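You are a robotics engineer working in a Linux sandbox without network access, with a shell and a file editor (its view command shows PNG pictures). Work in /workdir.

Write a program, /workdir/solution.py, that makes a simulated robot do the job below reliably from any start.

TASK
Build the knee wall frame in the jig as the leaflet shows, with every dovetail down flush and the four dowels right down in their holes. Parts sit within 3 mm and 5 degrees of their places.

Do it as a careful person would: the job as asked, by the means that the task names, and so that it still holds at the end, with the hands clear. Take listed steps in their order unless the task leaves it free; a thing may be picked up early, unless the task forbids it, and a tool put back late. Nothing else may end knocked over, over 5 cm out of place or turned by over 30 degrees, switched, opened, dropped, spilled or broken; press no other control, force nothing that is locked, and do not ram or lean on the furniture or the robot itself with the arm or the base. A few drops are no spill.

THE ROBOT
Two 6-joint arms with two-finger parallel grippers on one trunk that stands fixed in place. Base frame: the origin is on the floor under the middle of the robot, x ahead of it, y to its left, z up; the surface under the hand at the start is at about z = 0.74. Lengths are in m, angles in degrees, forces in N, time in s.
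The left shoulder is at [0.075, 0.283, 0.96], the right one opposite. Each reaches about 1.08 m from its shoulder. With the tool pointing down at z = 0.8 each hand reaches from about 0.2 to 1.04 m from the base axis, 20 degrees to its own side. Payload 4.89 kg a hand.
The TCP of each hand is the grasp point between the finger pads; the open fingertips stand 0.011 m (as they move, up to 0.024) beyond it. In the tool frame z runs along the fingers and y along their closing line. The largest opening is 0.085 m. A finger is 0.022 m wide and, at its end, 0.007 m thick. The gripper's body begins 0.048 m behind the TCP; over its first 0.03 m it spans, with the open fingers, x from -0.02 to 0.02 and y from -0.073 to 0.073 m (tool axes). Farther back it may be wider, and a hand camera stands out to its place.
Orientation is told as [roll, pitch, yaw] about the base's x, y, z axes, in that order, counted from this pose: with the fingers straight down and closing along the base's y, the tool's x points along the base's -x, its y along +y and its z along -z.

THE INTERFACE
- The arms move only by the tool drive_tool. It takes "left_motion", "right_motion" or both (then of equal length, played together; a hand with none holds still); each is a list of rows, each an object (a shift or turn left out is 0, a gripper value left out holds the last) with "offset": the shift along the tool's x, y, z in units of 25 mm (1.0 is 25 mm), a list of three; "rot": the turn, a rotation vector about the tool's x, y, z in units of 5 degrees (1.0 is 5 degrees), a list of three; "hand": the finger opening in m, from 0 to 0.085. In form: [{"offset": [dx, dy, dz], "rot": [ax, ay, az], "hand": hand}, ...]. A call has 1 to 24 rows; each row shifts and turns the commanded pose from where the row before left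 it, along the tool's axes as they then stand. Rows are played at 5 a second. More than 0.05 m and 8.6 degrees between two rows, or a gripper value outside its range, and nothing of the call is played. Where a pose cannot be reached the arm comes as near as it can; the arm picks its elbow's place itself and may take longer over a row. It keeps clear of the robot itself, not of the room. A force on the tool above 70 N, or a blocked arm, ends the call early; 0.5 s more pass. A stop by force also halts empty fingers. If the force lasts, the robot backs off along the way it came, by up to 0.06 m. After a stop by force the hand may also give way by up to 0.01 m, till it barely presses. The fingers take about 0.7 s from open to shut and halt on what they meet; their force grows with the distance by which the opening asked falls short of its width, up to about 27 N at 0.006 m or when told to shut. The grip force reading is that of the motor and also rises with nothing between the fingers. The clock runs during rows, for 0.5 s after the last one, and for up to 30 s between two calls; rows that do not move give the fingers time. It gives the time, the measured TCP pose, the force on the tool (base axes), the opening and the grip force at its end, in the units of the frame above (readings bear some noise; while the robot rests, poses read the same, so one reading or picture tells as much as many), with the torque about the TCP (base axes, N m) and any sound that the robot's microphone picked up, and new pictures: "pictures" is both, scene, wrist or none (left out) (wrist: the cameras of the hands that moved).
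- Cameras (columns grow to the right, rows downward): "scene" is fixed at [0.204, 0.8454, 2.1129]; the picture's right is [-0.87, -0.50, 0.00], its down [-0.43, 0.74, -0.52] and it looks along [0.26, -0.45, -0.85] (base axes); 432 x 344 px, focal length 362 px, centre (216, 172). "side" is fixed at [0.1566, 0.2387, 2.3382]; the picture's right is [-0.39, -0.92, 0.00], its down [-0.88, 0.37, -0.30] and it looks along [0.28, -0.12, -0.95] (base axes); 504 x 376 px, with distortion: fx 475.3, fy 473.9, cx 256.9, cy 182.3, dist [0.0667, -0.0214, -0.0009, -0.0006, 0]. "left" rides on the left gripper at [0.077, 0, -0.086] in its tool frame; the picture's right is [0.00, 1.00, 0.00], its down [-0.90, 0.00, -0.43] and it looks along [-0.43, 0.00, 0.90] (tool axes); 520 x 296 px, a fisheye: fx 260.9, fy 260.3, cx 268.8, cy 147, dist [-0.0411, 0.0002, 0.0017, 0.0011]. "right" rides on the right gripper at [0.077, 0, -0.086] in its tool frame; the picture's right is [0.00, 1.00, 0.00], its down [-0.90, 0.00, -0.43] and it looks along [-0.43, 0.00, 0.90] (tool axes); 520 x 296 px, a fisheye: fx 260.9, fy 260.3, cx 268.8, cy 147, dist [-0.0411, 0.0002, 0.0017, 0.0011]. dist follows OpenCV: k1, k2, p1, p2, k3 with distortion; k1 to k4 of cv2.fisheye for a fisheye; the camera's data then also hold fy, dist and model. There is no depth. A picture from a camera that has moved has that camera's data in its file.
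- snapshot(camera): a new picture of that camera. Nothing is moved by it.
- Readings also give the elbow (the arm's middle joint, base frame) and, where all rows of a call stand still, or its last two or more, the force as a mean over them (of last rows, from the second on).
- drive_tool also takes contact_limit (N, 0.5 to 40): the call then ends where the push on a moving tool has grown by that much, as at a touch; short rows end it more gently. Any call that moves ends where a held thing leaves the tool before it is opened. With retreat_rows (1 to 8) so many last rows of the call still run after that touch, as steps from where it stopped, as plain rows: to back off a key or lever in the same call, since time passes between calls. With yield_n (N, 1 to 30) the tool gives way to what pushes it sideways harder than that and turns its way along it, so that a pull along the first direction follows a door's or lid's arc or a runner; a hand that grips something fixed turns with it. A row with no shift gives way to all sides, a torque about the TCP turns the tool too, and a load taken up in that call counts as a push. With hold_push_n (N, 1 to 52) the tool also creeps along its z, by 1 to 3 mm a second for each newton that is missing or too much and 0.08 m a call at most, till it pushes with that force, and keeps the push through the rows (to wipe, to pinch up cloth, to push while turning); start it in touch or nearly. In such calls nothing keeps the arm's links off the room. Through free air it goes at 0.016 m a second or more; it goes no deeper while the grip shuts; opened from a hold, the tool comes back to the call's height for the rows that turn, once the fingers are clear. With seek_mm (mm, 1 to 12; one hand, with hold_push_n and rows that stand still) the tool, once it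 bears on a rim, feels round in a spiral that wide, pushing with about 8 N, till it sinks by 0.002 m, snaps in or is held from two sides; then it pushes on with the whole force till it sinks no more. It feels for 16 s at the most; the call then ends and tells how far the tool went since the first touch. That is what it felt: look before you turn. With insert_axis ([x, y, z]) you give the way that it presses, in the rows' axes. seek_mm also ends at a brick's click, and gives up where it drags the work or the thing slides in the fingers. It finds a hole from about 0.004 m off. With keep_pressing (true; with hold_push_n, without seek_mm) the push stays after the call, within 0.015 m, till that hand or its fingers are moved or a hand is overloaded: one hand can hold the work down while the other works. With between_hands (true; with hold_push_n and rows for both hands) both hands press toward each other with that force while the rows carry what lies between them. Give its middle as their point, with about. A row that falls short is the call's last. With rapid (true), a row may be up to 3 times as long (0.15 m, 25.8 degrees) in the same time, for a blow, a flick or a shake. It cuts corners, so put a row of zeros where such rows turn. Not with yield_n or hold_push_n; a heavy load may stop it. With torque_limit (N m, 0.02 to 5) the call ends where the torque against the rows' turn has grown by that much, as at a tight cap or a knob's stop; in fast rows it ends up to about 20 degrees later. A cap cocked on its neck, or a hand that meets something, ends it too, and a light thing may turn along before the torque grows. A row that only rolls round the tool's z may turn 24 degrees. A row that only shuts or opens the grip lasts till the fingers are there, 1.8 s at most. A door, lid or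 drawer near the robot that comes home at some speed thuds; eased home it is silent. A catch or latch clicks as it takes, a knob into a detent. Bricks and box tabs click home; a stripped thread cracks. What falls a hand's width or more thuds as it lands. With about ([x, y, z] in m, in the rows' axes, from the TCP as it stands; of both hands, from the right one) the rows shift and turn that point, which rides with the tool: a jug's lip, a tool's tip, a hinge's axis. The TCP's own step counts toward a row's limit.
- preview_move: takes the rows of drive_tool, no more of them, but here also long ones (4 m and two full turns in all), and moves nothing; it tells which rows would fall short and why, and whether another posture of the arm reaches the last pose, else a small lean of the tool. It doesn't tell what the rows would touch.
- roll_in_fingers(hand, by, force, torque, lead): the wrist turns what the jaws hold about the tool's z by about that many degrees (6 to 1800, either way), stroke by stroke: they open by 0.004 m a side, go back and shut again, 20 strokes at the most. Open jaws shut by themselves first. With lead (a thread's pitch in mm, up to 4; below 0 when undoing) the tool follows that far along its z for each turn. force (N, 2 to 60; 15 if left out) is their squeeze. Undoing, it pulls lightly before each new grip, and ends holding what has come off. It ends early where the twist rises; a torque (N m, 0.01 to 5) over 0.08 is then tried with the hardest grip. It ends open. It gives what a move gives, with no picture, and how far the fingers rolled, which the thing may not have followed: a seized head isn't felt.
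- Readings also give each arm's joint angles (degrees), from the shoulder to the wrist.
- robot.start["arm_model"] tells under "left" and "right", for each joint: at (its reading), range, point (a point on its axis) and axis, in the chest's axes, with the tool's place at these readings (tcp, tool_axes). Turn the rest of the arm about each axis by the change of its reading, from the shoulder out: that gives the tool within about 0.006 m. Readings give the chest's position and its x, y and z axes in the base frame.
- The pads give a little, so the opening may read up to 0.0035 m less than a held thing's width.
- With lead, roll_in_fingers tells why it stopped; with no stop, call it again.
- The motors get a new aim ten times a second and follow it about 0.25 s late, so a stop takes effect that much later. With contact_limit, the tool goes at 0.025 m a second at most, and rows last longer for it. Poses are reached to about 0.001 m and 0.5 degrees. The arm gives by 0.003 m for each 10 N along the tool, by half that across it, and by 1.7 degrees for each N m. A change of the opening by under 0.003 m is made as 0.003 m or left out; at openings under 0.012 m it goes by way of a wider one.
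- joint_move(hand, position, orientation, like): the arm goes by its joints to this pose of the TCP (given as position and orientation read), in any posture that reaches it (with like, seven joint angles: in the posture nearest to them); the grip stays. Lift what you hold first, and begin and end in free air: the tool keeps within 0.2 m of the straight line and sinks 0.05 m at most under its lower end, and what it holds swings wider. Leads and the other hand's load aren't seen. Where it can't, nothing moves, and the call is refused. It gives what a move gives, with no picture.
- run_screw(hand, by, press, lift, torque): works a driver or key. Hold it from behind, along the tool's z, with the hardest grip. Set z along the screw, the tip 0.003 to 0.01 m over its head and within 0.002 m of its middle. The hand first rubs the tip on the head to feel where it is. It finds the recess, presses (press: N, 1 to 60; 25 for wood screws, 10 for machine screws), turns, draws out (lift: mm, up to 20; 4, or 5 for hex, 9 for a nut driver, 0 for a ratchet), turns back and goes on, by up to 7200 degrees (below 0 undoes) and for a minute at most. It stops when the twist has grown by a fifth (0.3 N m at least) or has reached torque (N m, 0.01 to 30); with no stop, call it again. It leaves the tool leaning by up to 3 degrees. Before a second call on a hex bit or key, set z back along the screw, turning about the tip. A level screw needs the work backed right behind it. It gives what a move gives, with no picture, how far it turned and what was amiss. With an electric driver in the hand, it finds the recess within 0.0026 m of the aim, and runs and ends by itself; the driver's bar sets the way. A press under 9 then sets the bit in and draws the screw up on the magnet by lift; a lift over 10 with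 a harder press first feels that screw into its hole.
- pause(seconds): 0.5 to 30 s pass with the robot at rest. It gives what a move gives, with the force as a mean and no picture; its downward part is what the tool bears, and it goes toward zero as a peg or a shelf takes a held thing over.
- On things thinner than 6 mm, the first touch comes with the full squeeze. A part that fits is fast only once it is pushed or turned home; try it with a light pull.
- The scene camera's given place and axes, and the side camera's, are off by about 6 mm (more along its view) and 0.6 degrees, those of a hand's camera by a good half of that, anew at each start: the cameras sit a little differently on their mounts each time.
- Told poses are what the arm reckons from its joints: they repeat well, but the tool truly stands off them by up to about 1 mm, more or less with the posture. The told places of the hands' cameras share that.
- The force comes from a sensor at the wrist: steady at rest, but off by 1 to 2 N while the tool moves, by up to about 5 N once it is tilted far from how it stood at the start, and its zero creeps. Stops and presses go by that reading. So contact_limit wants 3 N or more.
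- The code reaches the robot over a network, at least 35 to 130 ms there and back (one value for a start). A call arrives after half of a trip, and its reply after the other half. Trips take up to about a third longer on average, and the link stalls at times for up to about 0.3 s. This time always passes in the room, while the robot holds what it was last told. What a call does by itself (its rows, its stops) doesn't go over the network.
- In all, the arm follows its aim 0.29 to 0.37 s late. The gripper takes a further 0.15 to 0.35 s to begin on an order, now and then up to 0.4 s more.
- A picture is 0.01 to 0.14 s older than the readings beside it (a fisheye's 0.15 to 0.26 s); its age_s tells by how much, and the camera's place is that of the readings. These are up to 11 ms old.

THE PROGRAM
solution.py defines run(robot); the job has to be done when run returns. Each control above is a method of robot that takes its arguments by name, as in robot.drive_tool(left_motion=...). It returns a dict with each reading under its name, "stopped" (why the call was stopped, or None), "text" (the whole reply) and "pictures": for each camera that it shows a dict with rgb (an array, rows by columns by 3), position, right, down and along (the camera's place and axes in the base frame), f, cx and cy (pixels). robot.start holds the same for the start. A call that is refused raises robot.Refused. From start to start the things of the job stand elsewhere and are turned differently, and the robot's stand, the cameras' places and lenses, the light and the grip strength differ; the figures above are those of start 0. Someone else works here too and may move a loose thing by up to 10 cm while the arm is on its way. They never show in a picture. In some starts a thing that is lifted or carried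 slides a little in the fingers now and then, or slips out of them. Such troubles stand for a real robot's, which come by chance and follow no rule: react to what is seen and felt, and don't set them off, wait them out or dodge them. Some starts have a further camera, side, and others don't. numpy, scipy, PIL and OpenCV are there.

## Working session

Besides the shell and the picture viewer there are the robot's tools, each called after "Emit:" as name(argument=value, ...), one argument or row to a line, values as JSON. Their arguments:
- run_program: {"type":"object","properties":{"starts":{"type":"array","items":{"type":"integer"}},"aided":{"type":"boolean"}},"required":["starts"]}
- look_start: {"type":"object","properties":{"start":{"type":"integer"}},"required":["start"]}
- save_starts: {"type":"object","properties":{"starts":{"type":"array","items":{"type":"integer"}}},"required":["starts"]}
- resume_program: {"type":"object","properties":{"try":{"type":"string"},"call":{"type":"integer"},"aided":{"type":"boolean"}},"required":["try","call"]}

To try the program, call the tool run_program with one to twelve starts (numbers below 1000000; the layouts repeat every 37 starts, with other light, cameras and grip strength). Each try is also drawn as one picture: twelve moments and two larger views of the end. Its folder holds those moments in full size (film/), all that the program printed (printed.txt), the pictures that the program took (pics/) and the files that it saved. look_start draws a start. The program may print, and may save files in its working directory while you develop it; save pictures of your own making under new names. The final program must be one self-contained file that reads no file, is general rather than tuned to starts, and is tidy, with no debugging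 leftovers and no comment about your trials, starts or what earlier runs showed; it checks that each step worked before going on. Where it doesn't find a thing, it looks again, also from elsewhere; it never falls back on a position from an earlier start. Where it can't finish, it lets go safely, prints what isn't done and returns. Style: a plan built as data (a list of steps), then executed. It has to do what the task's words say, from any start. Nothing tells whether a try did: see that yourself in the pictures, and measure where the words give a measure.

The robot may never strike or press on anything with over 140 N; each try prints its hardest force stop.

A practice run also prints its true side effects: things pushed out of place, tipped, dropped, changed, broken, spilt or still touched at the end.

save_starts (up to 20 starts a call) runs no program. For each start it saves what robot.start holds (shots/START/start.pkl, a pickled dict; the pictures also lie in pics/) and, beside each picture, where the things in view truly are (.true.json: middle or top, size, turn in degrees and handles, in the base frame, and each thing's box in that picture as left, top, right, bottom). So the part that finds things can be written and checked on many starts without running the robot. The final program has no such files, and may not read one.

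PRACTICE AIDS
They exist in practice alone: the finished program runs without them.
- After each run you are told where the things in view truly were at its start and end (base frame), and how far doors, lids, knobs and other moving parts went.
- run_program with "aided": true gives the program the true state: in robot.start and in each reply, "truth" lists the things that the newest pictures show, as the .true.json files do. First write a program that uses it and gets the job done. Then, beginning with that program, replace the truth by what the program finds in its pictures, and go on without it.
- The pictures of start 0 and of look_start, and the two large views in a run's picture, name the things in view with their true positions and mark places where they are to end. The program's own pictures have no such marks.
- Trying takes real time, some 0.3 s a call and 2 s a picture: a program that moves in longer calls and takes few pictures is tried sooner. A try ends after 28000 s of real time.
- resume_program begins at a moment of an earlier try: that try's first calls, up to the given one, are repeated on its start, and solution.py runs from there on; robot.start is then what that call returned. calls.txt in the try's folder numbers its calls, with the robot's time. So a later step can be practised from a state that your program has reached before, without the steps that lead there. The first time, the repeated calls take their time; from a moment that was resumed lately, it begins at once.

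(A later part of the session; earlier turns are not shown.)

```bash
cd /workdir; cat src/b_vis.py
```

```text
# ---------------------------------------------------------------- pictures

@dataclass(eq=False)
class Camera:
    """What is learnt about a hand camera: the error of its mount and the colour it gives the table."""
    mount: np.ndarray
    grey: np.ndarray


class View:
    """One picture of a hand camera, with the tool's pose at that moment."""

    def __init__(self, camera, picture, tool, opening):
        self.camera, self.lens, self.tool, self.rgb = camera, picture, tool, picture["rgb"]
        axes = np.array([picture["right"], picture["down"], picture["along"]]).T
        self.told = compose(Rotation.from_matrix(axes).as_matrix(), picture["position"])
        self.field = np.zeros(self.rgb.shape[:2], np.uint8)
        cv2.circle(self.field, (round(picture["cx"]), round(picture["cy"])), round(1.04 * picture["f"]), 1, -1)
        self.field[[0, 1, -2, -1]] = self.field[:, [0, 1, -2, -1]] = 0
        self.clear = self.field & ~self._fingers(opening)

    def _fingers(self, opening):
        tip, pad = fingertip_reach(opening), opening / 2
        finger = [(0.013, pad - 0.003, tip + 0.002), (0.013, pad + 0.010, tip + 0.002),
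                  (0.016, pad + 0.015, tip - 0.035), (0.016, pad - 0.003, tip - 0.045)]
        links = [(0.02, pad - 0.001, tip - 0.04), (0.02, pad + 0.034, tip - 0.039),
                 (0.02, 0.075, -0.08), (0.02, 0.006, -0.07)]
        palm = [(0.023, 0, -0.044), (0.023, 0.04, -0.044), (0.023, 0.04, -0.07), (0.023, 0, -0.07)]
        mask = np.zeros_like(self.field)
        for hull, side in product((finger, links, palm), (1, -1)):
            corners = [(k * x, side * y, z) for x, y, z in hull for k in (1, -1)]
            pixels = self.project(apply(inverse(self.pose) @ self.tool, corners))
            cv2.fillConvexPoly(mask, cv2.convexHull(pixels.astype(np.int32)), 1)
        return mask

    @property
    def pose(self):
        return self.told @ self.camera.mount

    @cached_property
    def image(self):
        """The picture in units of the table's grey. Where bright wood is clipped, its blue tells the rest."""
        image = self.rgb / self.camera.grey
        lost = np.maximum(image[..., 2:] * (1.43, 1.23, 1) - image, 0)
        return (image + lost * ramp(self.rgb.astype(float), 240, 254)).astype(np.float32)

    def project(self, points):
        """Pixel indices (column, row) of points in the camera's frame."""
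        lens = self.lens
        radius = np.hypot(points[..., 0], points[..., 1]) + 1e-12
        angle = np.minimum(np.arctan2(radius, points[..., 2]), 1.4)
        scale = angle * np.polyval([*lens["dist"][::-1], 1], angle ** 2) / radius
        return np.stack([lens["cx"] - 0.5 + lens["f"] * scale * points[..., 0],
                         lens["cy"] - 0.5 + lens["fy"] * scale * points[..., 1]], axis=-1).astype(np.float32)

    def shows(self, pixels, held=False):
        """Which of a grid of pixels are in clear view; for a held thing, also those near the fingers."""
        return cv2.remap(self.field if held else self.clear, pixels, None, cv2.INTER_NEAREST) > 0

    def look_at(self, points, raw=False):
        """The colour at a grid of points in the base frame, and which of them are in clear view."""
        pixels = self.project(apply(inverse(self.pose), points))
        return cv2.remap(self.rgb if raw else self.image, pixels, None, cv2.INTER_LINEAR), self.shows(pixels)


def table_grey(views):
    grid = Grid((0.7, 0), (0.4, 0.65), 0.01)
    colours = np.vstack([colour[seen] for colour, seen in (view.look_at(grid.at(TABLE), raw=True) for view in views)])
    warmth = colours[:, 0] / (colours[:, 2] + 1e-3)
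    cool = colours[warmth < np.median(warmth)]
    low, high = np.percentile(cool[:, 1], (60, 85))
    return np.median(cool[(cool[:, 1] >= low) & (cool[:, 1] <= high)], axis=0)


# ---------------------------------------------------------------- fitting shapes to edges

@dataclass
class Match:
    """How far (in pixels) the edges in a picture lie from those of a thing, and what moves them."""
    offset: np.ndarray
    weight: np.ndarray
    found: np.ndarray
    crosswise: np.ndarray
    by_thing: np.ndarray
    by_camera: np.ndarray


def step_height(drop, shape, held):
    """How strong an edge is. A timber's flanks, and its top under the hand, lie in shade: there any change counts."""
    shaded = isinstance(shape, Bar if held else Solid)
    return np.linalg.norm(drop, axis=-1) * 0.7 if shaded else drop @ shape.colour


def match_edges(view, image, camera, thing, reach, held):
    """Looks across each of the thing's edges for the strongest step within reach pixels."""
    shape, relative = thing.shape, inverse(camera) @ thing.pose
    edges = shape.edges(inverse(relative)[:3, 3])
    rotation, focal = relative[:3, :3], view.lens["f"]
    points = apply(relative, edges.points)
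    pixels = view.project(points)
    seen = view.shows(pixels[None], held)[0]
    if seen.sum() < 4:
        return None
    points, pixels, rays = points[seen], pixels[seen], unit(points[seen])
    normal = unit(np.cross(rays, edges.along[seen] @ rotation.T))
    normal *= np.sign(np.sum(normal * (edges.outward[seen] @ rotation.T), axis=1))[:, None]
    across = view.project(rays + normal / focal) - pixels
    along = view.project(rays + np.cross(normal, rays) / focal) - pixels
    steps = np.arange(-reach - 1, reach + 1.01, 0.25, dtype=np.float32)
    lines = pixels[:, None] + steps[:, None] * across[:, None]
    profile = sum(cv2.remap(image, lines + k * along[:, None], None, cv2.INTER_CUBIC) for k in (-1, 0, 1)) / 3
    drop = step_height(profile[:, :-6] - profile[:, 6:], shape, held)
    peak = np.clip(drop.argmax(axis=1), 1, drop.shape[1] - 2)
    before, top, after = (drop[np.arange(len(peak)), peak + k] for k in (-1, 0, 1))
    found = (top > shape.contrast) & (top >= before) & (top >= after)
    offset = steps[3:-3][peak] + 0.125 * np.clip((before - after) / (before - 2 * top + after - 1e-9), -1, 1)
    gain = normal * focal / np.linalg.norm(points, axis=1)[:, None]
    own = gain @ rotation
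    return Match(offset, edges.weight[seen], found, edges.crosswise[seen],
                 np.c_[own, np.radians(np.cross(edges.points[seen], own))],
                 -np.c_[gain, np.radians(np.cross(points, gain))])


def fit(views, things, reaches=(6, 4, 3, 2, 2), calibrate=False, held=False):
    """Moves the things, and with calibrate the camera mounts, until their edges lie on those seen.

    Each thing's support is then the share of its edges that the pictures bear out.
    """
    cameras = list(dict.fromkeys(view.camera for view in views))
    wobble = (3e-4,) * 3 + (0.04,) * 3 if len(views) > 1 else (1e-6,) * 6
    mount = (0.004, 0.004, 0.007) + (0.5,) * 3 if calibrate else (1e-6,) * 6
    slack = np.array([thing.slack for thing in things] + [wobble] * len(views) + [mount] * len(cameras))
    twists = np.zeros(slack.shape)
    poses, mounts = [thing.pose for thing in things], [camera.mount for camera in cameras]
    images = [view.image for view in views]
    for reach in reaches:
        normal, gradient = np.diag(slack.ravel() ** -2.0), -(twists / slack ** 2).ravel()
        tally = np.zeros((len(things), 2, 2))
        for (v, view), (t, thing) in product(enumerate(views, len(things)), enumerate(things)):
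            match = match_edges(view, images[v - len(things)], view.pose @ twisted(twists[v]), thing, reach, held)
            if match is None:
                continue
            blocks = (t, v, len(things) + len(views) + cameras.index(view.camera))
            columns = np.concatenate([6 * block + np.arange(6) for block in blocks])
            jacobian = np.hstack([match.by_thing, match.by_camera, match.by_camera])
            scale = reach / 4
            weight = match.weight * match.found / (scale ** 2 + match.offset ** 2)
            normal[np.ix_(columns, columns)] += jacobian.T @ (jacobian * weight[:, None])
            gradient[columns] += jacobian.T @ (weight * match.offset)
            near = match.found & (np.abs(match.offset) < 0.6 * reach)
            np.add.at(tally[t], match.crosswise.astype(int), np.c_[match.weight * near, match.weight])
        twists += np.linalg.solve(normal, gradient).reshape(-1, 6)
        for thing, start, twist, counts in zip(things, poses, twists, tally):
            thing.pose = start @ twisted(twist)
            thing.support = (counts[:, 0] + 0.15) / (counts[:, 1] + 0.3)
        for camera, start, twist in zip(cameras, mounts, twists[-len(cameras):]):
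            camera.mount = start @ twisted(twist)


def scan(views, thing, poses, straddle, held=False):
    """Puts the thing at the one of many poses at which its edges show best."""
    poses, scores = np.array(poses), np.zeros((len(poses), 2, 2))
    for view in views:
        image = cv2.GaussianBlur(view.image, (0, 0), 1.5)
        edges = thing.shape.edges(apply(inverse(thing.pose), view.pose[:3, 3]))
        groups = np.c_[edges.crosswise, ~edges.crosswise] * edges.weight[:, None]
        for first in range(0, len(poses), 1000):
            relative = inverse(view.pose) @ poses[first:first + 1000]
            inner, outer = (view.project((edges.points + k * straddle * edges.outward) @ relative[:, :3, :3].mT
                                         + relative[:, None, :3, 3]) for k in (-1, 1))
            seen = view.shows(outer, held)
            drop = cv2.remap(image, inner, None, cv2.INTER_LINEAR) - cv2.remap(image, outer, None, cv2.INTER_LINEAR)
            strength = np.tanh(step_height(drop, thing.shape, held) / 0.3) * seen
            scores[first:first + 1000] += np.dstack([strength @ groups, seen @ groups])
    thing.pose = poses[np.sum(scores[..., 0] / (scores[..., 1] + 3), axis=1).argmax()]


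def find_held(view, shape, grip):
    """The part between the pads: where it was, else slid, else tipped. None if it cannot be made out."""
    def search(pitch, shifts, slack):
        held = Thing(shape, view.tool @ pose(pitch=pitch) @ grip, slack)
        scan([view], held, held.pose @ shifts, 0.0012, held=True)
        fit([view], [held], held=True)
        return held

    play, free = min(shape.length / 2 + 0.006, 0.03), (0.003, 0.0005, 0.003, 0.3, 3, 0.3)
    slack = (0.0002, 0.0005, 0.003, 0.3, 0.3, 0.3) if shape.kind is DOWEL else free
    found = [(search(0, [np.eye(4)], slack), 0)]
    if min(found[-1][0].support) < 0.7:
        found.append((search(0, [pose(z=rise) for rise in np.arange(-0.032, 0.024, 0.0005)], slack), 0.03))
    if min(found[-1][0].support) < 0.7:
        most = 100 if isinstance(shape, Solid) else 40
        shifts = np.array([pose(x, 0, z) for x, z in product(np.arange(-play, play, 0.002), np.arange(-0.03, 0.02, 0.002))])
        found += [(search(pitch, shifts, free), 0.15) for pitch in range(-most, most + 1, 4)]
    held, _ = max(found, key=lambda entry: np.mean(entry[0].support) - entry[1])
    return held if min(held.support) > 0.4 else None


def find_hole(view, seat):
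    """The dowel's seat, moved onto the hole that is seen there."""
    hole = Thing(HOLE, raised(seat, HOLE_DEPTH - DOWEL_LENGTH), (0.003, 0.003) + (1e-5,) * 4)
    fit([view], [hole], (5, 3, 2, 2))
    return raised(hole.pose, DOWEL_LENGTH - HOLE_DEPTH) if min(hole.support) > 0.6 else seat


# ---------------------------------------------------------------- searching the table

class Grid:
    """A level raster over the table: rows run along y, columns along x."""

    def __init__(self, middle, half_size, cell=0.002):
        self.cell, self.corner = cell, np.subtract(middle, half_size)
        self.xy = np.dstack(np.meshgrid(*(np.arange(0, 2 * half, cell) for half in half_size))) + self.corner

    def at(self, z):
        return np.dstack([self.xy, np.full(self.xy.shape[:2], z)]).astype(np.float32)

    def fill(self, layer, corners, value):
        cv2.fillPoly(layer, [np.round((corners[:, :2] - self.corner) / self.cell).astype(np.int32)], value)

    def mean(self, layer, corners):
        mask = np.zeros(layer.shape, np.uint8)
        self.fill(mask, corners, 1)
        return cv2.mean(layer, mask)[0]


def woodiness(colour):
    return ramp(colour[..., 0] - 0.4 * colour[..., 2], 0.7, 1.05)


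def yellowness(colour):
    return ramp((colour[..., 1] - colour[..., 2]) / (colour[..., 1] + 0.2), 0.3, 0.45)


def orangeness(colour):
    return ramp((colour[..., 0] - colour[..., 1]) / (colour[..., 0] + 0.4), 0.15, 0.22)


def evidence(views, points, quality):
    """A colour quality at a grid of points, one layer for each view; not a number where unseen."""
    return np.array([np.where(seen, quality(colour), np.nan) for colour, seen in
                     (view.look_at(points) for view in views)], np.float32)


def agreed(layers):
    """What the views that see a point agree on, but for one in many: only a surface at that very point passes."""
    ranked = np.sort(layers, axis=0)
    return np.nan_to_num(np.where(np.isfinite(layers).sum(axis=0) > 4, ranked[1], ranked[0]))


def averaged(layers):
    return np.nansum(layers, axis=0) / (np.isfinite(layers).sum(axis=0) + 0.3)


def find_jig(views):
    grid = Grid((0.65, 0), (0.5, 0.7), 0.004)
    yellow = averaged(evidence(views, grid.at(BOARD + 0.018), yellowness)).astype(np.float32)
    stencil, best = Grid((0, 0), (0.362, 0.362), grid.cell), (0.4, None)
    for yaw in range(-44, 45, 2):
        kernel = np.zeros(stencil.xy.shape[:2], np.float32)
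        for outline in JIG.outlines:
            stencil.fill(kernel, apply(pose(yaw=yaw), np.pad(outline, ((0, 0), (0, 1)))), 1)
        _, score, _, (column, row) = cv2.minMaxLoc(cv2.filter2D(yellow, -1, kernel / kernel.sum()))
        if score > best[0]:
            best = score, Thing(JIG, pose(*grid.xy[row, column], FRAME_TOP, yaw=yaw))
    return best[1]


def find_leaflet(views, jig):
    """Looks for the leaflet in the strip of table behind the jig."""
    places = product(np.arange(0.24, 0.44, 0.008), np.arange(-0.1, 0.45, 0.008), range(-12, 13, 3))
    poses = [jig.pose @ pose(x, y, TABLE - FRAME_TOP, yaw=yaw) for x, y, yaw in places]
    leaflet = Thing(LEAFLET, poses[0])
    scan(views, leaflet, poses, 0.006)
    fit(views, [leaflet])
    return leaflet


def bar_scores(layer, cell, length, width):
    """For each cell, how well a bar along x with its middle there explains the layer."""
    def band(long, wide, dx=0.0, dy=0.0):
        size = tuple(2 * round(side / cell / 2 - 0.5) + 1 for side in (long, wide))
        return np.roll(cv2.blur(layer, size), (round(dy / cell), round(dx / cell)), axis=(0, 1))

    inside = np.minimum(*(band(length / 2 - 0.015, width - 0.01, k * (length / 4 - 0.008)) for k in (1, -1)))
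    tips = sum(band(0.01, 0.014, k * (length / 2 - 0.008)) - band(0.01, 0.014, k * (length / 2 + 0.007))
               for k in (1, -1))
    sides = sum(band(length - 0.03, 0.006, 0, k * (width / 2 + 0.005)) for k in (1, -1))
    return 0.6 * inside + 0.2 * tips - 0.35 * sides


def find_bars(grid, layer, length, width=WIDTH):
    """Yields (score, x, y, yaw) of the best places for a bar of this size, the best first."""
    rows, columns = np.nonzero(cv2.erode(layer, np.ones((7, 7))) > 0.5)
    if not len(rows):
        return []
    found = []
    for yaw in np.arange(0, 180, np.clip(0.8 / length, 1.5, 6)):
        turn = cv2.getRotationMatrix2D((0, 0), yaw, 1)
        cells = np.c_[columns, rows] @ turn[:, :2].T
        turn[:, 2] = 40 - cells.min(axis=0)
        size = np.ptp(cells, axis=0).astype(int) + 80
        scores = bar_scores(cv2.warpAffine(layer, turn, tuple(size)), grid.cell, length, width)
        peaks = np.argwhere((scores > 0.5) & (scores == cv2.dilate(scores, np.ones((15, 15)))))
        places = (peaks[:, ::-1] - turn[:, 2]) @ turn[:, :2] * grid.cell + grid.corner
        found += [(scores[tuple(peak)], *place, yaw) for peak, place in zip(peaks, places)]
    return sorted(found, reverse=True)


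def socket_pattern(views, thing):
    """How much darker the places of the thing's sockets are than those where it should have none."""
    places = list(product({x for x, _ in thing.shape.sockets} | {0}, (1, -1)))
    if thing.shape is END_STUD:
        places += product((-0.088, 0.088), (1, -1))
    patch = np.array(list(product((-0.004, 0, 0.004), (0.009, 0.012), (0,))))
    points = np.array([apply(thing.pose, patch * (1, side, 1) + (x, 0, 0)) for x, side in places], np.float32)
    light = averaged(evidence(views, points, lambda colour: colour[..., 0]))
    light, cut = light.mean(axis=1), np.array([place in thing.shape.sockets for place in places])
    if not cut.any():
        return 1.0
    return float(np.mean(light[~cut]) + np.min(light[~cut])) / 2 - np.mean(light[cut])


def find_timbers(views, grid, wanted, known):
    """Timbers of the wanted shapes that stand upright on the table."""
    top, timbers = TABLE + HEIGHT, []
    layer = agreed(evidence(views, grid.at(top), woodiness))
    for thing in known:
        grid.fill(layer, footprint(thing, 0.004), 0)
    for length in sorted({shape.length for shape in wanted}, reverse=True):
        shapes = [shape for shape in dict.fromkeys(wanted) if shape.length == length]
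        missing = sum(shape.length == length for shape in wanted)
        for _, x, y, yaw in find_bars(grid, layer, length):
            options = [Thing(shape, pose(x, y, top, yaw=yaw + turn)) for shape in shapes for turn in (0, 180)]
            if not missing or grid.mean(layer, footprint(options[0], -0.012)) < 0.6:
                continue
            timber = max(options, key=lambda option: socket_pattern(views, option))
            fit(views, [timber])
            if min(timber.support) > 0.7:
                grid.fill(layer, footprint(timber, 0.004), 0)
                timbers.append(timber)
                missing -= 1
    return timbers


def find_racked_dowels(views, grid, known):
    """Dowels that stand in the rack: thin orange things that all views see at one spot."""
    layer = np.mean([averaged(evidence(views, grid.at(RACKED_DOWEL_TOP - depth), orangeness))
                     for depth in (0.008, 0.018, 0.028)], axis=0).astype(np.float32)
    for thing in known:
        grid.fill(layer, footprint(thing, 0.008), 0)
    spots = cv2.blur(layer, (3, 3)) - cv2.blur(layer, (17, 17))
    dowels = []
    for row, column in np.argwhere((spots > 0.45) & (spots == cv2.dilate(spots, np.ones((13, 13))))):
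        dowel = Thing(RACKED_DOWEL, pose(*grid.xy[row, column], RACKED_DOWEL_TOP), (0.005, 0.005) + (1e-5,) * 4)
        fit(views, [dowel], (3, 2, 2))
        if dowel.support[0] > 0.65:
            dowels.append(dowel)
    return dowels


# ---------------------------------------------------------------- searching for what has fallen

def relief(views, grid):
    """Points on wooden surfaces, each at the height at which the views agree best on the grain."""
    def features(view):
        image = view.image
        light = np.log(image.mean(axis=2) + 0.1)
        grain = cv2.GaussianBlur(light, (0, 0), 0.7) - cv2.GaussianBlur(light, (0, 0), 3)
        grain /= np.sqrt(cv2.GaussianBlur(grain ** 2, (0, 0), 3) + 1e-4)
        wood = ramp((image[..., 0] - image[..., 2]) / (image[..., 0] + 0.1), 0.08, 0.16) * ramp(image[..., 0], 0.45, 0.7)
        return np.dstack([grain, wood, light, view.clear]).astype(np.float32)

    images, heights, scores = [features(view) for view in views], np.arange(TABLE + 0.02, TABLE + 0.17, 0.002), []
    for z in heights:
        pixels = [view.project(apply(inverse(view.pose).astype(np.float32), grid.at(z))) for view in views]
        samples = np.array([cv2.remap(image, where, None, cv2.INTER_LINEAR) for image, where in zip(images, pixels)])
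        grain, wood, light, clear = np.moveaxis(samples, -1, 0)
        seen = (clear > 0.99).astype(np.float32)
        count, own = seen.sum(axis=0), (seen * grain ** 2).sum(axis=0)
        pairs = np.maximum(count - 1, 1)
        alike = cv2.blur(((seen * grain).sum(axis=0) ** 2 - own) / pairs, (7, 7)) / (cv2.blur(own, (7, 7)) + 0.3)
        spread = np.sqrt((seen * (light - (seen * light).sum(axis=0) / (pairs + 1)) ** 2).sum(axis=0) / pairs)
        scores.append((alike - cv2.blur(spread, (3, 3))) * ((seen * (1 - wood)).sum(axis=0) < 0.7) * (count >= 3))
    return np.dstack([grid.xy, heights[np.argmax(scores, axis=0)]]), np.max(scores, axis=0) > 0.4


def main_plane(points):
    """The pose of the plane, facing up, on which most of the points lie, and those points in it."""
    triples = points[np.random.default_rng(0).integers(len(points), size=(300, 3))]
    normals = unit(np.cross(triples[:, 1] - triples[:, 0], triples[:, 2] - triples[:, 0]))
    close = np.abs(normals @ points.T - np.sum(normals * triples[:, 0], axis=1)[:, None]) < 0.002
    near = close[np.argmax(close.sum(axis=1) * (np.abs(normals[:, 2]) > 0.6))]
    for _ in range(3):
        middle = points[near].mean(axis=0)
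        along, _, normal = np.linalg.svd(points[near] - middle, full_matrices=False)[2]
        near = np.abs((points - middle) @ normal) < 0.0025
    normal = normal * np.sign(normal[2])
    plane = compose(np.c_[along, np.cross(normal, along), normal], middle)
    return plane, apply(inverse(plane), points[near])


def cover_with(points, shapes, cell):
    """For each shape, the poses in the points' plane at which its upper face covers them best."""
    placings = []
    turns = np.arange(-4, 4.1, 1) if np.ptp(points[:, 0]) > 0.17 else np.arange(0, 180, 3)
    for shape in shapes:
        size = tuple(2 * round(side / cell / 2 - 0.5) + 1 for side in shape.face)
        options = []
        for turn in turns:
            cells = apply(pose(yaw=-turn), points)[:, :2] / cell
            corner = cells.min(axis=0) - size
            layer = np.zeros((np.ptp(cells, axis=0) + 2 * np.array(size)).astype(int)[::-1], np.float32)
            np.add.at(layer, tuple(np.round(cells - corner).astype(int).T[::-1]), 1)
            inside = cv2.GaussianBlur(cv2.boxFilter(layer, -1, size, normalize=False), (0, 0), 1.5)
            _, count, _, place = cv2.minMaxLoc(inside)
            options.append((count / (np.prod(size) + len(points) - count), turn, *(place + corner) * cell))
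        best = max(options)
        across = [option for option in options if abs(wrap(2 * (option[1] - best[1]))) > 120]
        placings += [(score, shape, pose(yaw=turn) @ pose(x, y)) for score, turn, x, y in [best, max(across or [best])]]
    return placings


def top_side_pattern(views, thing):
    """For a timber on its side: how much more its +y side than its -y side looks like its top."""
    timber, scores = thing.shape.kind, []
    for side in (1, -1):
        if timber.tails:
            patch = product((-1, 1), (0.007, 0.01), (0.016, 0.021, 0.026))
            points = [[(end * (timber.body / 2 + x), side * y, -0.008) for end, x, y in patch]]
            scores.append(agreed(evidence(views, apply(thing.pose, points).astype(np.float32), woodiness)).mean())
            continue
        facing = [view for view in views if side * apply(inverse(thing.pose), view.pose[:3, 3])[1] > 0.07]
        rows = [(side * HEIGHT / 2, -0.008), (side * HEIGHT / 2, -0.03), (side * 0.02, 0)]
        points = [[(x + dx, y, z) for (x, _), dx in product(timber.sockets[1:4], (-0.025, 0, 0.025))] for y, z in rows]
        light = averaged(evidence(facing or views, apply(thing.pose, points).astype(np.float32), lambda c: c[..., 0]))
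        light = light.reshape(3, -1, 3)
        scores.append(np.max(np.mean(1 - light[..., 1] / (light[..., ::2].mean(axis=2) + 0.05), axis=1)))
    return scores[0] - scores[1]


def identify(views, plane, placings, obstacles):
    """Of the timbers that could lie at these places, the one that the edges bear out best."""
    best, found = max(score for score, _, _ in placings), []
    for score, shape, place in placings:
        if score < max((0.5 if isinstance(shape, Solid) else 0.8) * best, 0.25):
            continue
        for turn in (0, 180):
            poses = shape.poses_under(plane @ place @ pose(yaw=turn))
            thing = Thing(shape, poses[len(poses) // 2], ANY_WAY)
            scan(views, thing, poses, 0.002)
            fit(views, [thing], (5, 4, 3, 2, 2))
            if isinstance(shape, Timber):
                pattern = 0.1 + 0.2 * np.clip(socket_pattern(views, thing), -0.5, 0.5) * bool(shape.sockets)
            else:
                pattern = 0.2 * top_side_pattern(views, thing) if shape is shape.kind.on_side else 0
            if min(thing.support) > 0.45 and obstacles.room(thing.pose, bulk(shape, 0.016)) > 0.002:
                sunk = max(0, TABLE - apply(thing.pose, bulk(shape, 0.003) * (shape.body / shape.length, 1, 1))[:, 2].min())
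                found.append((np.sum(thing.support) + score + pattern - 50 * sunk, thing))
    return max(found, key=lambda entry: entry[0])[1] if found else None


def find_strays(views, grid, wanted, known):
    """Timbers of the wanted shapes that lie any way, and the middles of wood that could not be made out."""
    points, sure = relief(views, grid)
    sure[sure] = Obstacles(known).distances(points[sure]) > 0.004
    strays, unknown, wanted = [], [], list(wanted)
    while wanted:
        solid = cv2.morphologyEx(sure.astype(np.uint8), cv2.MORPH_OPEN, np.ones((3, 3)))
        _, labels = cv2.connectedComponents(cv2.dilate(solid, np.ones((5, 5))))
        sizes = np.bincount(labels[solid > 0], minlength=1)
        if sizes.max() < 200:
            break
        heap = (labels == sizes.argmax()) & (solid > 0)
        plane, face = main_plane(points[heap])
        shapes = [shape for timber in dict.fromkeys(wanted) for shape in timber.guises]
        stray = identify(views, plane, cover_with(face, shapes, grid.cell), Obstacles(known + strays))
        if stray:
            sure[sure] = Obstacles([stray]).distances(points[sure]) > 0.006
            wanted.remove(stray.shape.kind)
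            strays.append(stray)
        if not stray or sure[heap].mean() > 0.8:
            sure &= ~heap
            unknown.append(plane[:3, 3])
    return strays, unknown


def levelled(views, thing, held=False):
    """The thing laid exactly flat, if the pictures bear out that it lies on the table or the board."""
    level = level_under(thing, 0.009)
    if level is None:
        return thing
    flat = Thing(thing.shape, pose(*thing.pose[:2, 3], level + thing.shape.height, yaw=heading(thing.pose)))
    fit(views, [flat], (4, 3, 2, 2), held=held)
    return flat if level_under(thing) or np.mean(flat.support) > np.mean(thing.support) - 0.05 else thing


def open_views(views, thing, obstacles):
    """The views in which nothing stands in front of the thing."""
    def hidden_share(eye):
        edges = thing.shape.edges(apply(inverse(thing.pose), eye))
        return hidden_by(obstacles.boxes, eye, apply(thing.pose, edges.points)).mean()

    return [view for view in views if hidden_share(view.pose[:3, 3]) < 0.2]


def orange_clouds(views, grid, obstacles):
    """Clouds of points that look orange in all views that can see them, the largest first."""
    points = np.array([grid.at(z) for z in np.arange(TABLE, FRAME_TOP + DOWEL_LENGTH, grid.cell)])
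    layers = np.stack([evidence(views, level, orangeness) for level in points], axis=1)
    orange = np.nansum(layers, axis=0) > 1.5
    layers, likely = layers[:, orange], points[orange]
    layers[np.array([hidden_by(obstacles.boxes, view.pose[:3, 3], likely) for view in views])] = np.nan
    orange[orange] = (averaged(layers) > 0.7) & (np.nansum(layers, axis=0) > 1.5) & (obstacles.distances(likely) > 0.002)
    labels, _ = ndimage.label(orange)
    sizes = np.bincount(labels[orange])
    return [points[labels == label] for label in np.argsort(-sizes)[:5] if sizes[label] > 60]


def find_fallen_dowels(views, grid, known):
    """Dowels that lie, lean or stand anywhere."""
    obstacles, dowels = Obstacles(known), []
    for cloud in orange_clouds(views, grid, obstacles):
        middle = cloud.mean(axis=0)
        axis = np.linalg.svd(cloud - middle, full_matrices=False)[2][0]
        x, y, z = axis * np.sign(axis[2] + 1e-9)
        start = pose(*middle, pitch=-np.degrees(np.arcsin(z)), yaw=np.degrees(np.arctan2(y, x))) @ pose(z=DOWEL_RADIUS)
        dowel = Thing(LYING_DOWEL, start, (0.005, 0.003, 0.005, 0.01, 8, 5))
        seen_from = open_views(views, dowel, obstacles)
        if len(seen_from) < 2:
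            continue
        shifts = product(np.arange(-0.02, 0.021, 0.002), np.arange(-0.015, 0.01, 0.003), range(-15, 16, 5))
        scan(seen_from, dowel, [start @ pose(x, 0, z, pitch=pitch) for x, z, pitch in shifts], 0.002)
        fit(seen_from, [dowel], (4, 3, 2, 2))
        if min(dowel.support) > 0.55 and not any(np.linalg.norm((d.pose - dowel.pose)[:3, 3]) < 0.01 for d in dowels):
            upright = dowel.pose[2, 0] > 0.9
            dowels.append(Thing(DOWEL, dowel.pose @ LYING_DOWEL.standing) if upright else levelled(seen_from, dowel))
    return dowels
```

```bash
cd /workdir; cat src/c_arm.py; sed -n 1,300p src/d_job.py
```

```text
# ---------------------------------------------------------------- arms

class Setback(Exception):
    """A step did not go as it should."""


def backed_off(tool, distance):
    return tool @ pose(z=-distance)


def yaw_and_lean(tool):
    """Splits the tool's orientation into a turn about the vertical and a lean (a rotation vector)."""
    x, y, z, w = Rotation.from_matrix((tool @ FINGERS_DOWN)[:3, :3]).as_quat()
    yaw = np.degrees(2 * np.arctan2(z, w))
    return yaw, twist_between(pose(yaw=yaw), tool @ FINGERS_DOWN)[3:]


class Arm:
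    """One arm with its gripper and camera. Both arms share the robot's latest reply."""

    def __init__(self, robot, name, reply):
        self.robot, self.name, self.reply = robot, name, reply
        self.side = 1 if name == "left" else -1
        self.camera = Camera(np.eye(4), np.ones(3))
        model = robot.start["arm_model"][name]
        self.real_joints = np.any(model["axis"], axis=1)
        self.axes = unit(np.array(model["axis"])[self.real_joints])
        self.pivots = np.array(model["point"])[self.real_joints] + reply["chest position"]
        self.rest = np.array(model["at"])[self.real_joints]
        self.limits = np.array(model["range"])[self.real_joints] + (4, -4)
        self.limits[2, 0] = 18
        self.rest_tool = compose(np.array(model["tool_axes"]).T, np.add(model["tcp"], reply["chest position"]))

    def reading(self, name):
        return self.reply[f"{self.name}_{name}"]

    @property
    def tool(self):
        return pose(*self.reading("position"), *self.reading("orientation")) @ FINGERS_DOWN

    def joints_for(self, tool):
        """Joint angles for a tool pose, and whether they reach it with the arm clear of the table."""
        joints, weight = self.rest.copy(), np.array([1, 1, 1, 0.005, 0.005, 0.005])
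        for _ in range(30):
            chain, axes, pivots = np.eye(4), [], []
            for axis, pivot, angle in zip(self.axes, self.pivots, joints - self.rest):
                axes.append(chain[:3, :3] @ axis)
                pivots.append(apply(chain, pivot))
                turn = cv2.Rodrigues(axis * np.radians(angle))[0]
                chain = chain @ compose(turn, pivot - turn @ pivot)
            now = chain @ self.rest_tool
            error = (twist_between(now, tool).reshape(2, 3) @ now[:3, :3].T).ravel() * weight
            if np.abs(error).max() < 2e-4:
                break
            jacobian = np.c_[np.radians(np.cross(axes, now[:3, 3] - pivots)), axes].T * weight[:, None]
            change = np.linalg.solve(jacobian.T @ jacobian + 3e-8 * np.eye(6), jacobian.T @ error)
            joints += change * min(1, 30 / np.abs(change).max())
            joints[2] = max(joints[2], 3)
        joints[5] = wrap(joints[5])
        within = np.all((joints > self.limits[:, 0]) & (joints < self.limits[:, 1]))
        return joints, bool(within and np.min(pivots[:5], axis=0)[2] > LOWEST_WRIST and np.abs(error).max() < 2e-4)

    def stretch(self, tool):
        """How far the wrist is from the shoulder; infinite where it is too near the trunk or the other arm."""
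        wrist = tool[:3, 3] - HAND_LENGTH * tool[:3, 2]
        clear = wrist[0] > max(NEAREST_WRIST, 0.03 - self.side * wrist[1])
        return np.linalg.norm(wrist - self.pivots[0]) if clear else np.inf

    def reaches(self, *tools):
        return all(self.stretch(tool) < FULL_STRETCH for tool in tools) and all(self.joints_for(tool)[1] for tool in tools)

    def _line(self, start, goal, stride):
        """Poses on a straight line, turning the way round that the last joint allows."""
        (yaw, lean), (goal_yaw, goal_lean) = yaw_and_lean(start), yaw_and_lean(goal)
        sense = -np.sign(self.axes[5] @ self.rest_tool[:3, 2])
        wrist_turn = sense * (self.joints_for(goal)[0][5] - self.joints_for(start)[0][5])
        turn, shift = wrist_turn + wrap(goal_yaw - yaw - wrist_turn), goal[:3, 3] - start[:3, 3]
        count = max(np.linalg.norm(shift) / stride, np.hypot(turn, np.linalg.norm(goal_lean - lean)) / 7.5, 1)
        return [pose(*start[:3, 3] + k * shift, yaw=yaw + k * turn)
                @ twisted(np.r_[0, 0, 0, lean + k * (goal_lean - lean)]) @ FINGERS_DOWN
                for k in np.linspace(0, 1, int(np.ceil(count)) + 1)[1:]]

    def path(self, goals, stride):
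        poses = [self.tool]
        for goal in goals:
            poses += self._line(poses[-1], goal, stride)
        return poses

    def _drive(self, rows, **options):
        try:
            self.reply.update(self.robot.drive_tool(**{f"{self.name}_motion": rows}, **options))
        except self.robot.Refused as refusal:
            raise Setback(f"the {self.name} arm refused a move: {refusal}") from refusal
        return self.reply["stopped"]

    def _follow(self, goals, stride, opening=None, **options):
        """Goes through the goals and tells why it stopped early, if it did."""
        path = self.path(goals, stride)
        twists = [twist_between(*pair) for pair in zip(path, path[1:] + path[-1:])]
        rows = [{"offset": (twist[:3] / 0.025).tolist(), "rot": (twist[3:] / 5).tolist()} for twist in twists]
        if opening is not None:
            rows[0]["hand"] = opening
        for first in range(0, len(rows), 24):
            stopped = self._drive(rows[first:first + 24], **options)
            if stopped:
                return stopped
        return None

    def move(self, *goals, stride=0.04, opening=None):
        stopped = self._follow(goals, stride, opening)
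        if stopped:
            raise Setback(f"the {self.name} arm was stopped: {stopped}")

    def settle(self, goal):
        """Moves to the goal and takes up what error is left."""
        for _ in range(3):
            self.move(goal, stride=0.02)
            error = np.abs(twist_between(self.tool, goal))
            if error[:3].max() < 0.0007 and error[3:].max() < 0.4:
                return
        if error[:3].max() > 0.003 or error[3:].max() > 1.5:
            raise Setback(f"the {self.name} arm does not get to its goal")

    def feel(self, *goals, force, stride=0.003):
        """Moves gently through the goals and tells whether something stopped it."""
        return bool(self._follow(goals, stride, contact_limit=force))

    def set_fingers(self, opening):
        self._drive([{"hand": opening}, {}])

    def look(self):
        self._drive([{}], pictures="wrist")
        return View(self.camera, self.reply["pictures"][self.name], self.tool, self.reading("finger_gap"))

    def rise(self):
        """Draws the empty hand back along its fingers and takes it up, drawn in where its reach demands."""
        if self.tool[2, 3] < TRAVEL_HEIGHT - 0.01:
            clear = backed_off(self.tool, min(0.05, TRAVEL_HEIGHT - self.tool[2, 3]))
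            goal = raised(clear, TRAVEL_HEIGHT - clear[2, 3])
            while not self.reaches(goal) and goal[0, 3] > 0.6:
                goal = pose(x=-0.02) @ goal
            self.move(clear, goal)


# ---------------------------------------------------------------- planning

@dataclass(eq=False)
class Route:
    """How to bring a part to a place. The seat is the carried shape's pose there."""
    cost: float
    arm: Arm
    part: Thing
    hold: Hold
    seat: np.ndarray = None
    grip: np.ndarray = None
    bias: np.ndarray = None
    setbacks: int = 0

    @property
    def shape(self):
        return self.hold.carried or self.part.shape

    @property
    def grasp(self):
        return self.part.pose @ self.hold.tool

    @property
    def held(self):
        """Where the part is now."""
        return self.arm.tool @ self.grip

    @property
    def tip(self):
        """How the part has turned in the fingers, as a rotation vector."""
        return twist_between(self.hold.grip, self.grip)[3:]

    def tool_for(self, matrix):
        return matrix @ inverse(self.grip)


def awkwardness(tool):
    """Least when the hand's camera is on the robot's side."""
    return abs(wrap(heading(tool) + 180)) / 40


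class Bench:
    """What is known to be on the table, and the ways to move it."""

    def __init__(self, arms):
        self.arms, self.jig, self.leaflet, self.bounds = arms, None, None, None
        self.loose, self.placed, self.tried = [], [], Counter()

    def things(self, without=None):
        return [self.jig, self.leaflet] + self.placed + [part for part in self.loose if part is not without]

    def seat(self, step):
        rise = DOWEL_LENGTH - HOLE_DEPTH if step.shape is DOWEL else 0
        return self.jig.pose @ pose(step.x, step.y, rise, yaw=step.yaw)

    def lift(self, route, matrix):
        """How far the part has to rise from this pose to pass over all the others."""
        tops = [footprint(other)[:, 2].max() for other in self.loose if other is not route.part]
        clearance = 0.04 if route.shape.kind is DOWEL else 0.022
        return max(tops + [FRAME_TOP]) + clearance - apply(matrix, bulk(route.shape))[:, 2].min()

    def clears_leaflet(self, tool, points):
        return not self.leaflet or Obstacles([self.leaflet]).distances(apply(tool, points)).min() > 0.008

    def has_room(self, tool, hold, obstacles):
        """Whether the hand can come to this pose along its fingers and shut there."""
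        points = hand_points(hold.opening, hold.span or hold.opening)
        return (all(obstacles.room(backed_off(tool, back), points) > hold.margin for back in (0, 0.02, 0.05))
                and self.clears_leaflet(tool, points))

    @staticmethod
    def lifted(arm, grasp, lift):
        """Straight above the grasp, or as little nearer to the robot as its reach demands."""
        inward = unit((arm.pivots[0] - grasp[:3, 3]) * (1, 1, 0))
        goals = [pose(*inward * nearer) @ raised(grasp, lift) for nearer in (0, 0.015, 0.03)]
        return next((goal for goal in goals if arm.reaches(goal)), goals[-1])

    def takes(self, part, holds):
        """Yields the ways in which an arm can take the part up, the plainest first."""
        obstacles, routes = Obstacles(self.things(without=part)), []
        for arm, hold in product(self.arms, holds):
            grasp = part.pose @ hold.tool
            stretch = arm.stretch(grasp)
            if stretch < FULL_STRETCH:
                routes.append(Route(hold.cost + self.tried[arm, hold] + 20 * stretch + awkwardness(grasp), arm, part, hold))
        for route in sorted(routes, key=lambda route: route.cost):
            arm, grasp = route.arm, route.grasp
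            if self.has_room(grasp, route.hold, obstacles) and arm.reaches(grasp, backed_off(grasp, LOOK_BACK)):
                lift = self.lift(route, grasp @ route.hold.grip)
                if arm.reaches(raised(grasp, 0.02), self.lifted(arm, grasp, lift)):
                    yield route

    def ending_at(self, route, seats):
        """The route with the handiest of these seats that its arm can set the part in, or None."""
        obstacles, tool_in_part = Obstacles(self.things(without=route.part)), inverse(route.hold.grip)
        for seat in sorted(seats, key=lambda seat: awkwardness(seat @ tool_in_part)):
            tool = seat @ tool_in_part
            above = raised(tool, self.lift(route, seat))
            if (self.has_room(tool, route.hold, obstacles) and self.can_pass(route.arm, above)
                    and route.arm.reaches(tool, backed_off(tool, LOOK_BACK))):
                haul = np.linalg.norm(seat[:2, 3] - route.part.pose[:2, 3])
                swing = abs(wrap(heading(tool) - heading(route.grasp)))
                return Route(route.cost + 20 * haul + swing / 30, route.arm, route.part, route.hold, seat)
        return None

    def way_round(self, route, start):
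        """Poses for a dowel that lead round the frame, since it could not be got out of the cells.

        The last is just outside the frame, next to the seat.
        """
        def side(point):
            return 0 if point[0] > 0 and abs(point[1]) < 0.27 else np.sign(point[1])

        above = inverse(self.jig.pose) @ raised(route.seat, self.lift(route, route.seat))
        start, end = apply(inverse(self.jig.pose), start), above[:3, 3]
        places = [(0.25, 0.29 * side(point)) for point in (start, end) if side(point) and side(start) != side(end)]
        places.append((end[0], side(end) * max(abs(end[1]), 0.29)) if side(end) else (max(end[0], 0.25), end[1]))
        return [self.jig.pose @ compose(above[:3, :3], (x, y, end[2])) for x, y in places]

    def can_pass(self, arm, tool):
        return self.clears_leaflet(tool, hand_points(DOWEL.width)) and arm.reaches(tool)

    def route(self, part, step):
        """The best way to set this part, or None."""
        holds = part.shape.holds
        if part.shape is LYING_DOWEL:
            holds = part.shape.slanted_holds if level_under(part) else []
        seats = [self.seat(step) @ pose(yaw=turn) for turn in step.shape.symmetries]
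        routes = filter(None, (self.ending_at(route, seats) for route in islice(self.takes(part, holds), 150)))
        first = None
        for route in routes:
            first = first or route
            way = self.way_round(route, part.pose[:3, 3]) if step.shape is DOWEL else []
            if all(self.can_pass(route.arm, matrix @ inverse(route.hold.grip)) for matrix in way):
                return route
        return first and replace(first, cost=first.cost + 50)

    def on_table(self, points):
        return np.all((points[:, :2] > self.bounds[0]) & (points[:, :2] < self.bounds[1]))

    def has_floor(self, part):
        """Whether the part lies flat, with free floor beside it to roll it over on and take it again."""
        shape, level = part.shape, level_under(part)
        if level is None:
            return False
        near = -shape.width / 2 - (shape.height if isinstance(shape, Toppled) else 0)
        floor = box_points((-shape.length / 2, near, -shape.height), (shape.length / 2, shape.width / 2, -shape.height), 0.015)
        around, under = apply(part.pose, floor), apply(part.pose, floor * (0.6, 1, 1))
        if not self.on_table(around):
            return False
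        if level == BOARD and Obstacles([self.jig]).distances(under - (0, 0, 0.006)).max() > 0:
            return False
        return Obstacles(self.things(without=part), 0.024).distances(around + (0, 0, 0.006)).min() > 0

    def rolling(self, part):
        """A way to roll a toppled timber over where it lies, or None."""
        if not (isinstance(part.shape, Toppled) and self.has_floor(part)):
            return None
        obstacles = Obstacles(self.things(without=part), 0.008)
        for route in self.takes(part, part.shape.fingertip_holds):
            tools = rolled(route.grasp, part)[::4]
            tools += [backed_off(tools[-1], 0.07), raised(backed_off(tools[-1], 0.07), 0.1)]
            points = hand_points(part.shape.width)
            if all(obstacles.room(tool, points) > 0.0005 for tool in tools) and route.arm.reaches(*tools):
                return route
        return None

    def supposing(self, part, matrix):
        """The bench and the part as they would be with the part at another pose."""
        bench, moved = copy(self), replace(part, pose=matrix)
        bench.loose = [moved if other is part else other for other in self.loose]
        return bench, moved

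    def free_places(self, part, wish):
        """Yields the bench and the part as they would be with the part at a free place, the nearest first."""
        places = box_points((0.4, self.bounds[0][1]), (0.8, self.bounds[1][1]), 0.025)
        places = sorted(places, key=lambda place: np.linalg.norm(place - wish[:2, 3]))
        levels = (TABLE, BOARD) if isinstance(part.shape, Toppled) else (TABLE,)
        for (x, y), level, yaw in product(places, levels, range(0, 360, 15)):
            bench, moved = self.supposing(part, pose(x, y, level + part.shape.height, yaw=yaw))
            if bench.has_floor(moved):
                yield bench, moved

    def way_aside(self, part, step):
        """A route to a free place, at which the part can be set upright or be taken to its seat."""
        toppled, takes = isinstance(part.shape, Toppled), list(islice(self.takes(part, part.shape.holds), 12))
        for bench, moved in self.free_places(part, part.pose) if takes else []:
            route = next(filter(None, (self.ending_at(take, [moved.pose]) for take in takes)), None)
            if route and (bench.rolling(moved) if toppled else bench.route(moved, step)):
                return route
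        return None

    def resting_place(self, route):
        """A free place for the held part, with as much of its tipping undone as the hand can manage."""
        hold, as_held = route.hold, replace(route, hold=replace(route.hold, grip=route.grip))
        for share in (0, 0.3, 0.6, 1):
            for _, moved in islice(self.free_places(route.part, route.held), 400):
                seat = moved.pose @ hold.tool @ hold.grip @ twisted(np.r_[0, 0, 0, share * route.tip])
                seat = raised(seat, level_under(moved) - apply(seat, bulk(route.shape))[:, 2].min())
                if self.ending_at(as_held, [seat]):
                    return seat
        raise Setback(f"there is no place to set the {route.shape.name} down")

    def way_out(self, part):
        """A route on which a hemmed-in part is dragged or pushed to where there is room to take it."""
        def is_clear(route, move):
            stages = [part.pose @ twisted(np.multiply(move, share / 8)) for share in range(8, 0, -1)]
            points, tools = np.vstack([apply(stage, body) for stage in stages]), np.array(stages) @ route.hold.tool
            return (self.on_table(points) and obstacles.distances(points).min() > 0
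                    and all(self.has_room(tool, route.hold, obstacles) for tool in tools) and route.arm.reaches(tools[0]))

        @cache
        def frees(move, holds):
            bench, moved = self.supposing(part, part.pose @ twisted(np.array(move)))
            return any(bench.takes(moved, holds))

        shape, obstacles, body = part.shape, Obstacles(self.things(without=part)), bulk(part.shape, 0.004)
        roomy = tuple(hold for hold in shape.holds if hold.cost < 60)
        routes = [route for holds in (shape.end_holds, shape.pushes) for route in islice(self.takes(part, holds), 16)]
        for holds, route in product((roomy, tuple(shape.end_holds)), routes):
            for move in slides(part, route.hold):
                if is_clear(route, move) and frees(move, holds):
                    return replace(route, seat=part.pose @ twisted(np.array(move)))
        return None


def slides(part, hold):
    """Moves of a part as twists in its own frame: about lengthwise, a timber's with the end at the hand swung aside."""
    end, length = np.sign(hold.tool[0, 3]), part.shape.length
    if part.shape is LYING_DOWEL:
        ways = product((0, 0.03, 0.06, 0.12, 0.25, 0.45), (0.025, 0.05, 0.08, 0.12, 0.16, 0.2, 0.25), (1, -1))
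        return [(-end * push, side * drift * push, 0, 0, 0, 0) for drift, push, side in ways]
    if hold.span:
        ways = [(pull, side * swing) for pull in (0, 0.04, 0.08, 0.16) for swing in (0.03, 0.055, 0) for side in (1, -1)]
    else:
        ways = [(-push, side * 0.35 * push) for push in (0.04, 0.07, 0.11) for side in (1, -1, 0)]
    return [(end * pull, end * swing / 2, 0, 0, 0, np.degrees(swing / length)) for pull, swing in ways if pull or swing]


def rolled(tool, part):
    """The tool's poses as it rolls the part over its lower edge on the -y side."""
    edge = part.pose @ pose(0, -part.shape.width / 2, -part.shape.height)
    return [edge @ pose(roll=angle) @ inverse(edge) @ tool for angle in np.linspace(0, ROLL_ANGLE, 13)]


def centred(grip):
    """The pads centre a held thing and square it up; it keeps its shift along them and its tilt."""
    across = grip[:3, np.abs(grip[1, :3]).argmax()]
    turn = np.degrees(np.cross(across, (0, np.sign(across[1]), 0)))
    return compose(twisted(np.r_[0, 0, 0, turn])[:3, :3] @ grip[:3, :3], grip[:3, 3] * (1, 0, 1))


def is_seated(shape, matrix, seat):
    ends = np.array([(k * shape.length / 2, 0, 0) for k in (1, -1)])
    error = np.abs(apply(matrix, ends) - apply(seat, ends)).max(axis=0)
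    return error[:2].max() < 0.004 and error[2] < 0.003


# ---------------------------------------------------------------- the job

class Builder:
    def __init__(self, robot, plan):
        reply = dict(robot.start)
        self.arms = [Arm(robot, name, reply) for name in ("right", "left")]
        self.bench, self.todo, self.carrying = Bench(self.arms), list(plan), None
        self.leads, self.searches = [], 0

    # Getting about

    def travel(self, arm, goal, opening=None):
        """Goes straight to the goal, or by way of places nearer to the robot if the leaflet or the reach demands."""
        points, route = hand_points(WIDE_OPEN), self.carrying
        if route and route.arm is arm:
            points = np.vstack([points, apply(route.grip, bulk(route.shape))])
        else:
            arm.rise()
        for limit in (2, 0.85, 0.78, 0.7, 0.62, 0.54):
            goals = [pose(x=limit - tool[0, 3]) @ tool for tool in (arm.tool, goal) if tool[0, 3] > limit] + [goal]
            path = arm.path(goals, 0.04)[1:-1]
            if all(self.bench.clears_leaflet(tool, points) for tool in path) and arm.reaches(*path):
                break
        arm.move(*goals, stride=0.03 if route else 0.04, opening=opening)

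    def park(self, arm):
        goal = pose(0.35, 0.62 * arm.side, 1.1) @ FINGERS_DOWN
        if np.linalg.norm(arm.tool[:3, 3] - goal[:3, 3]) > 0.03:
            self.travel(arm, goal)

    def use(self, arm):
        for other in self.arms:
            if other is not arm:
                self.park(other)
        return arm

    def arm_for(self, site):
        return self.arms[int(site[1] > 0)]

    def look_from(self, arm, tool):
```

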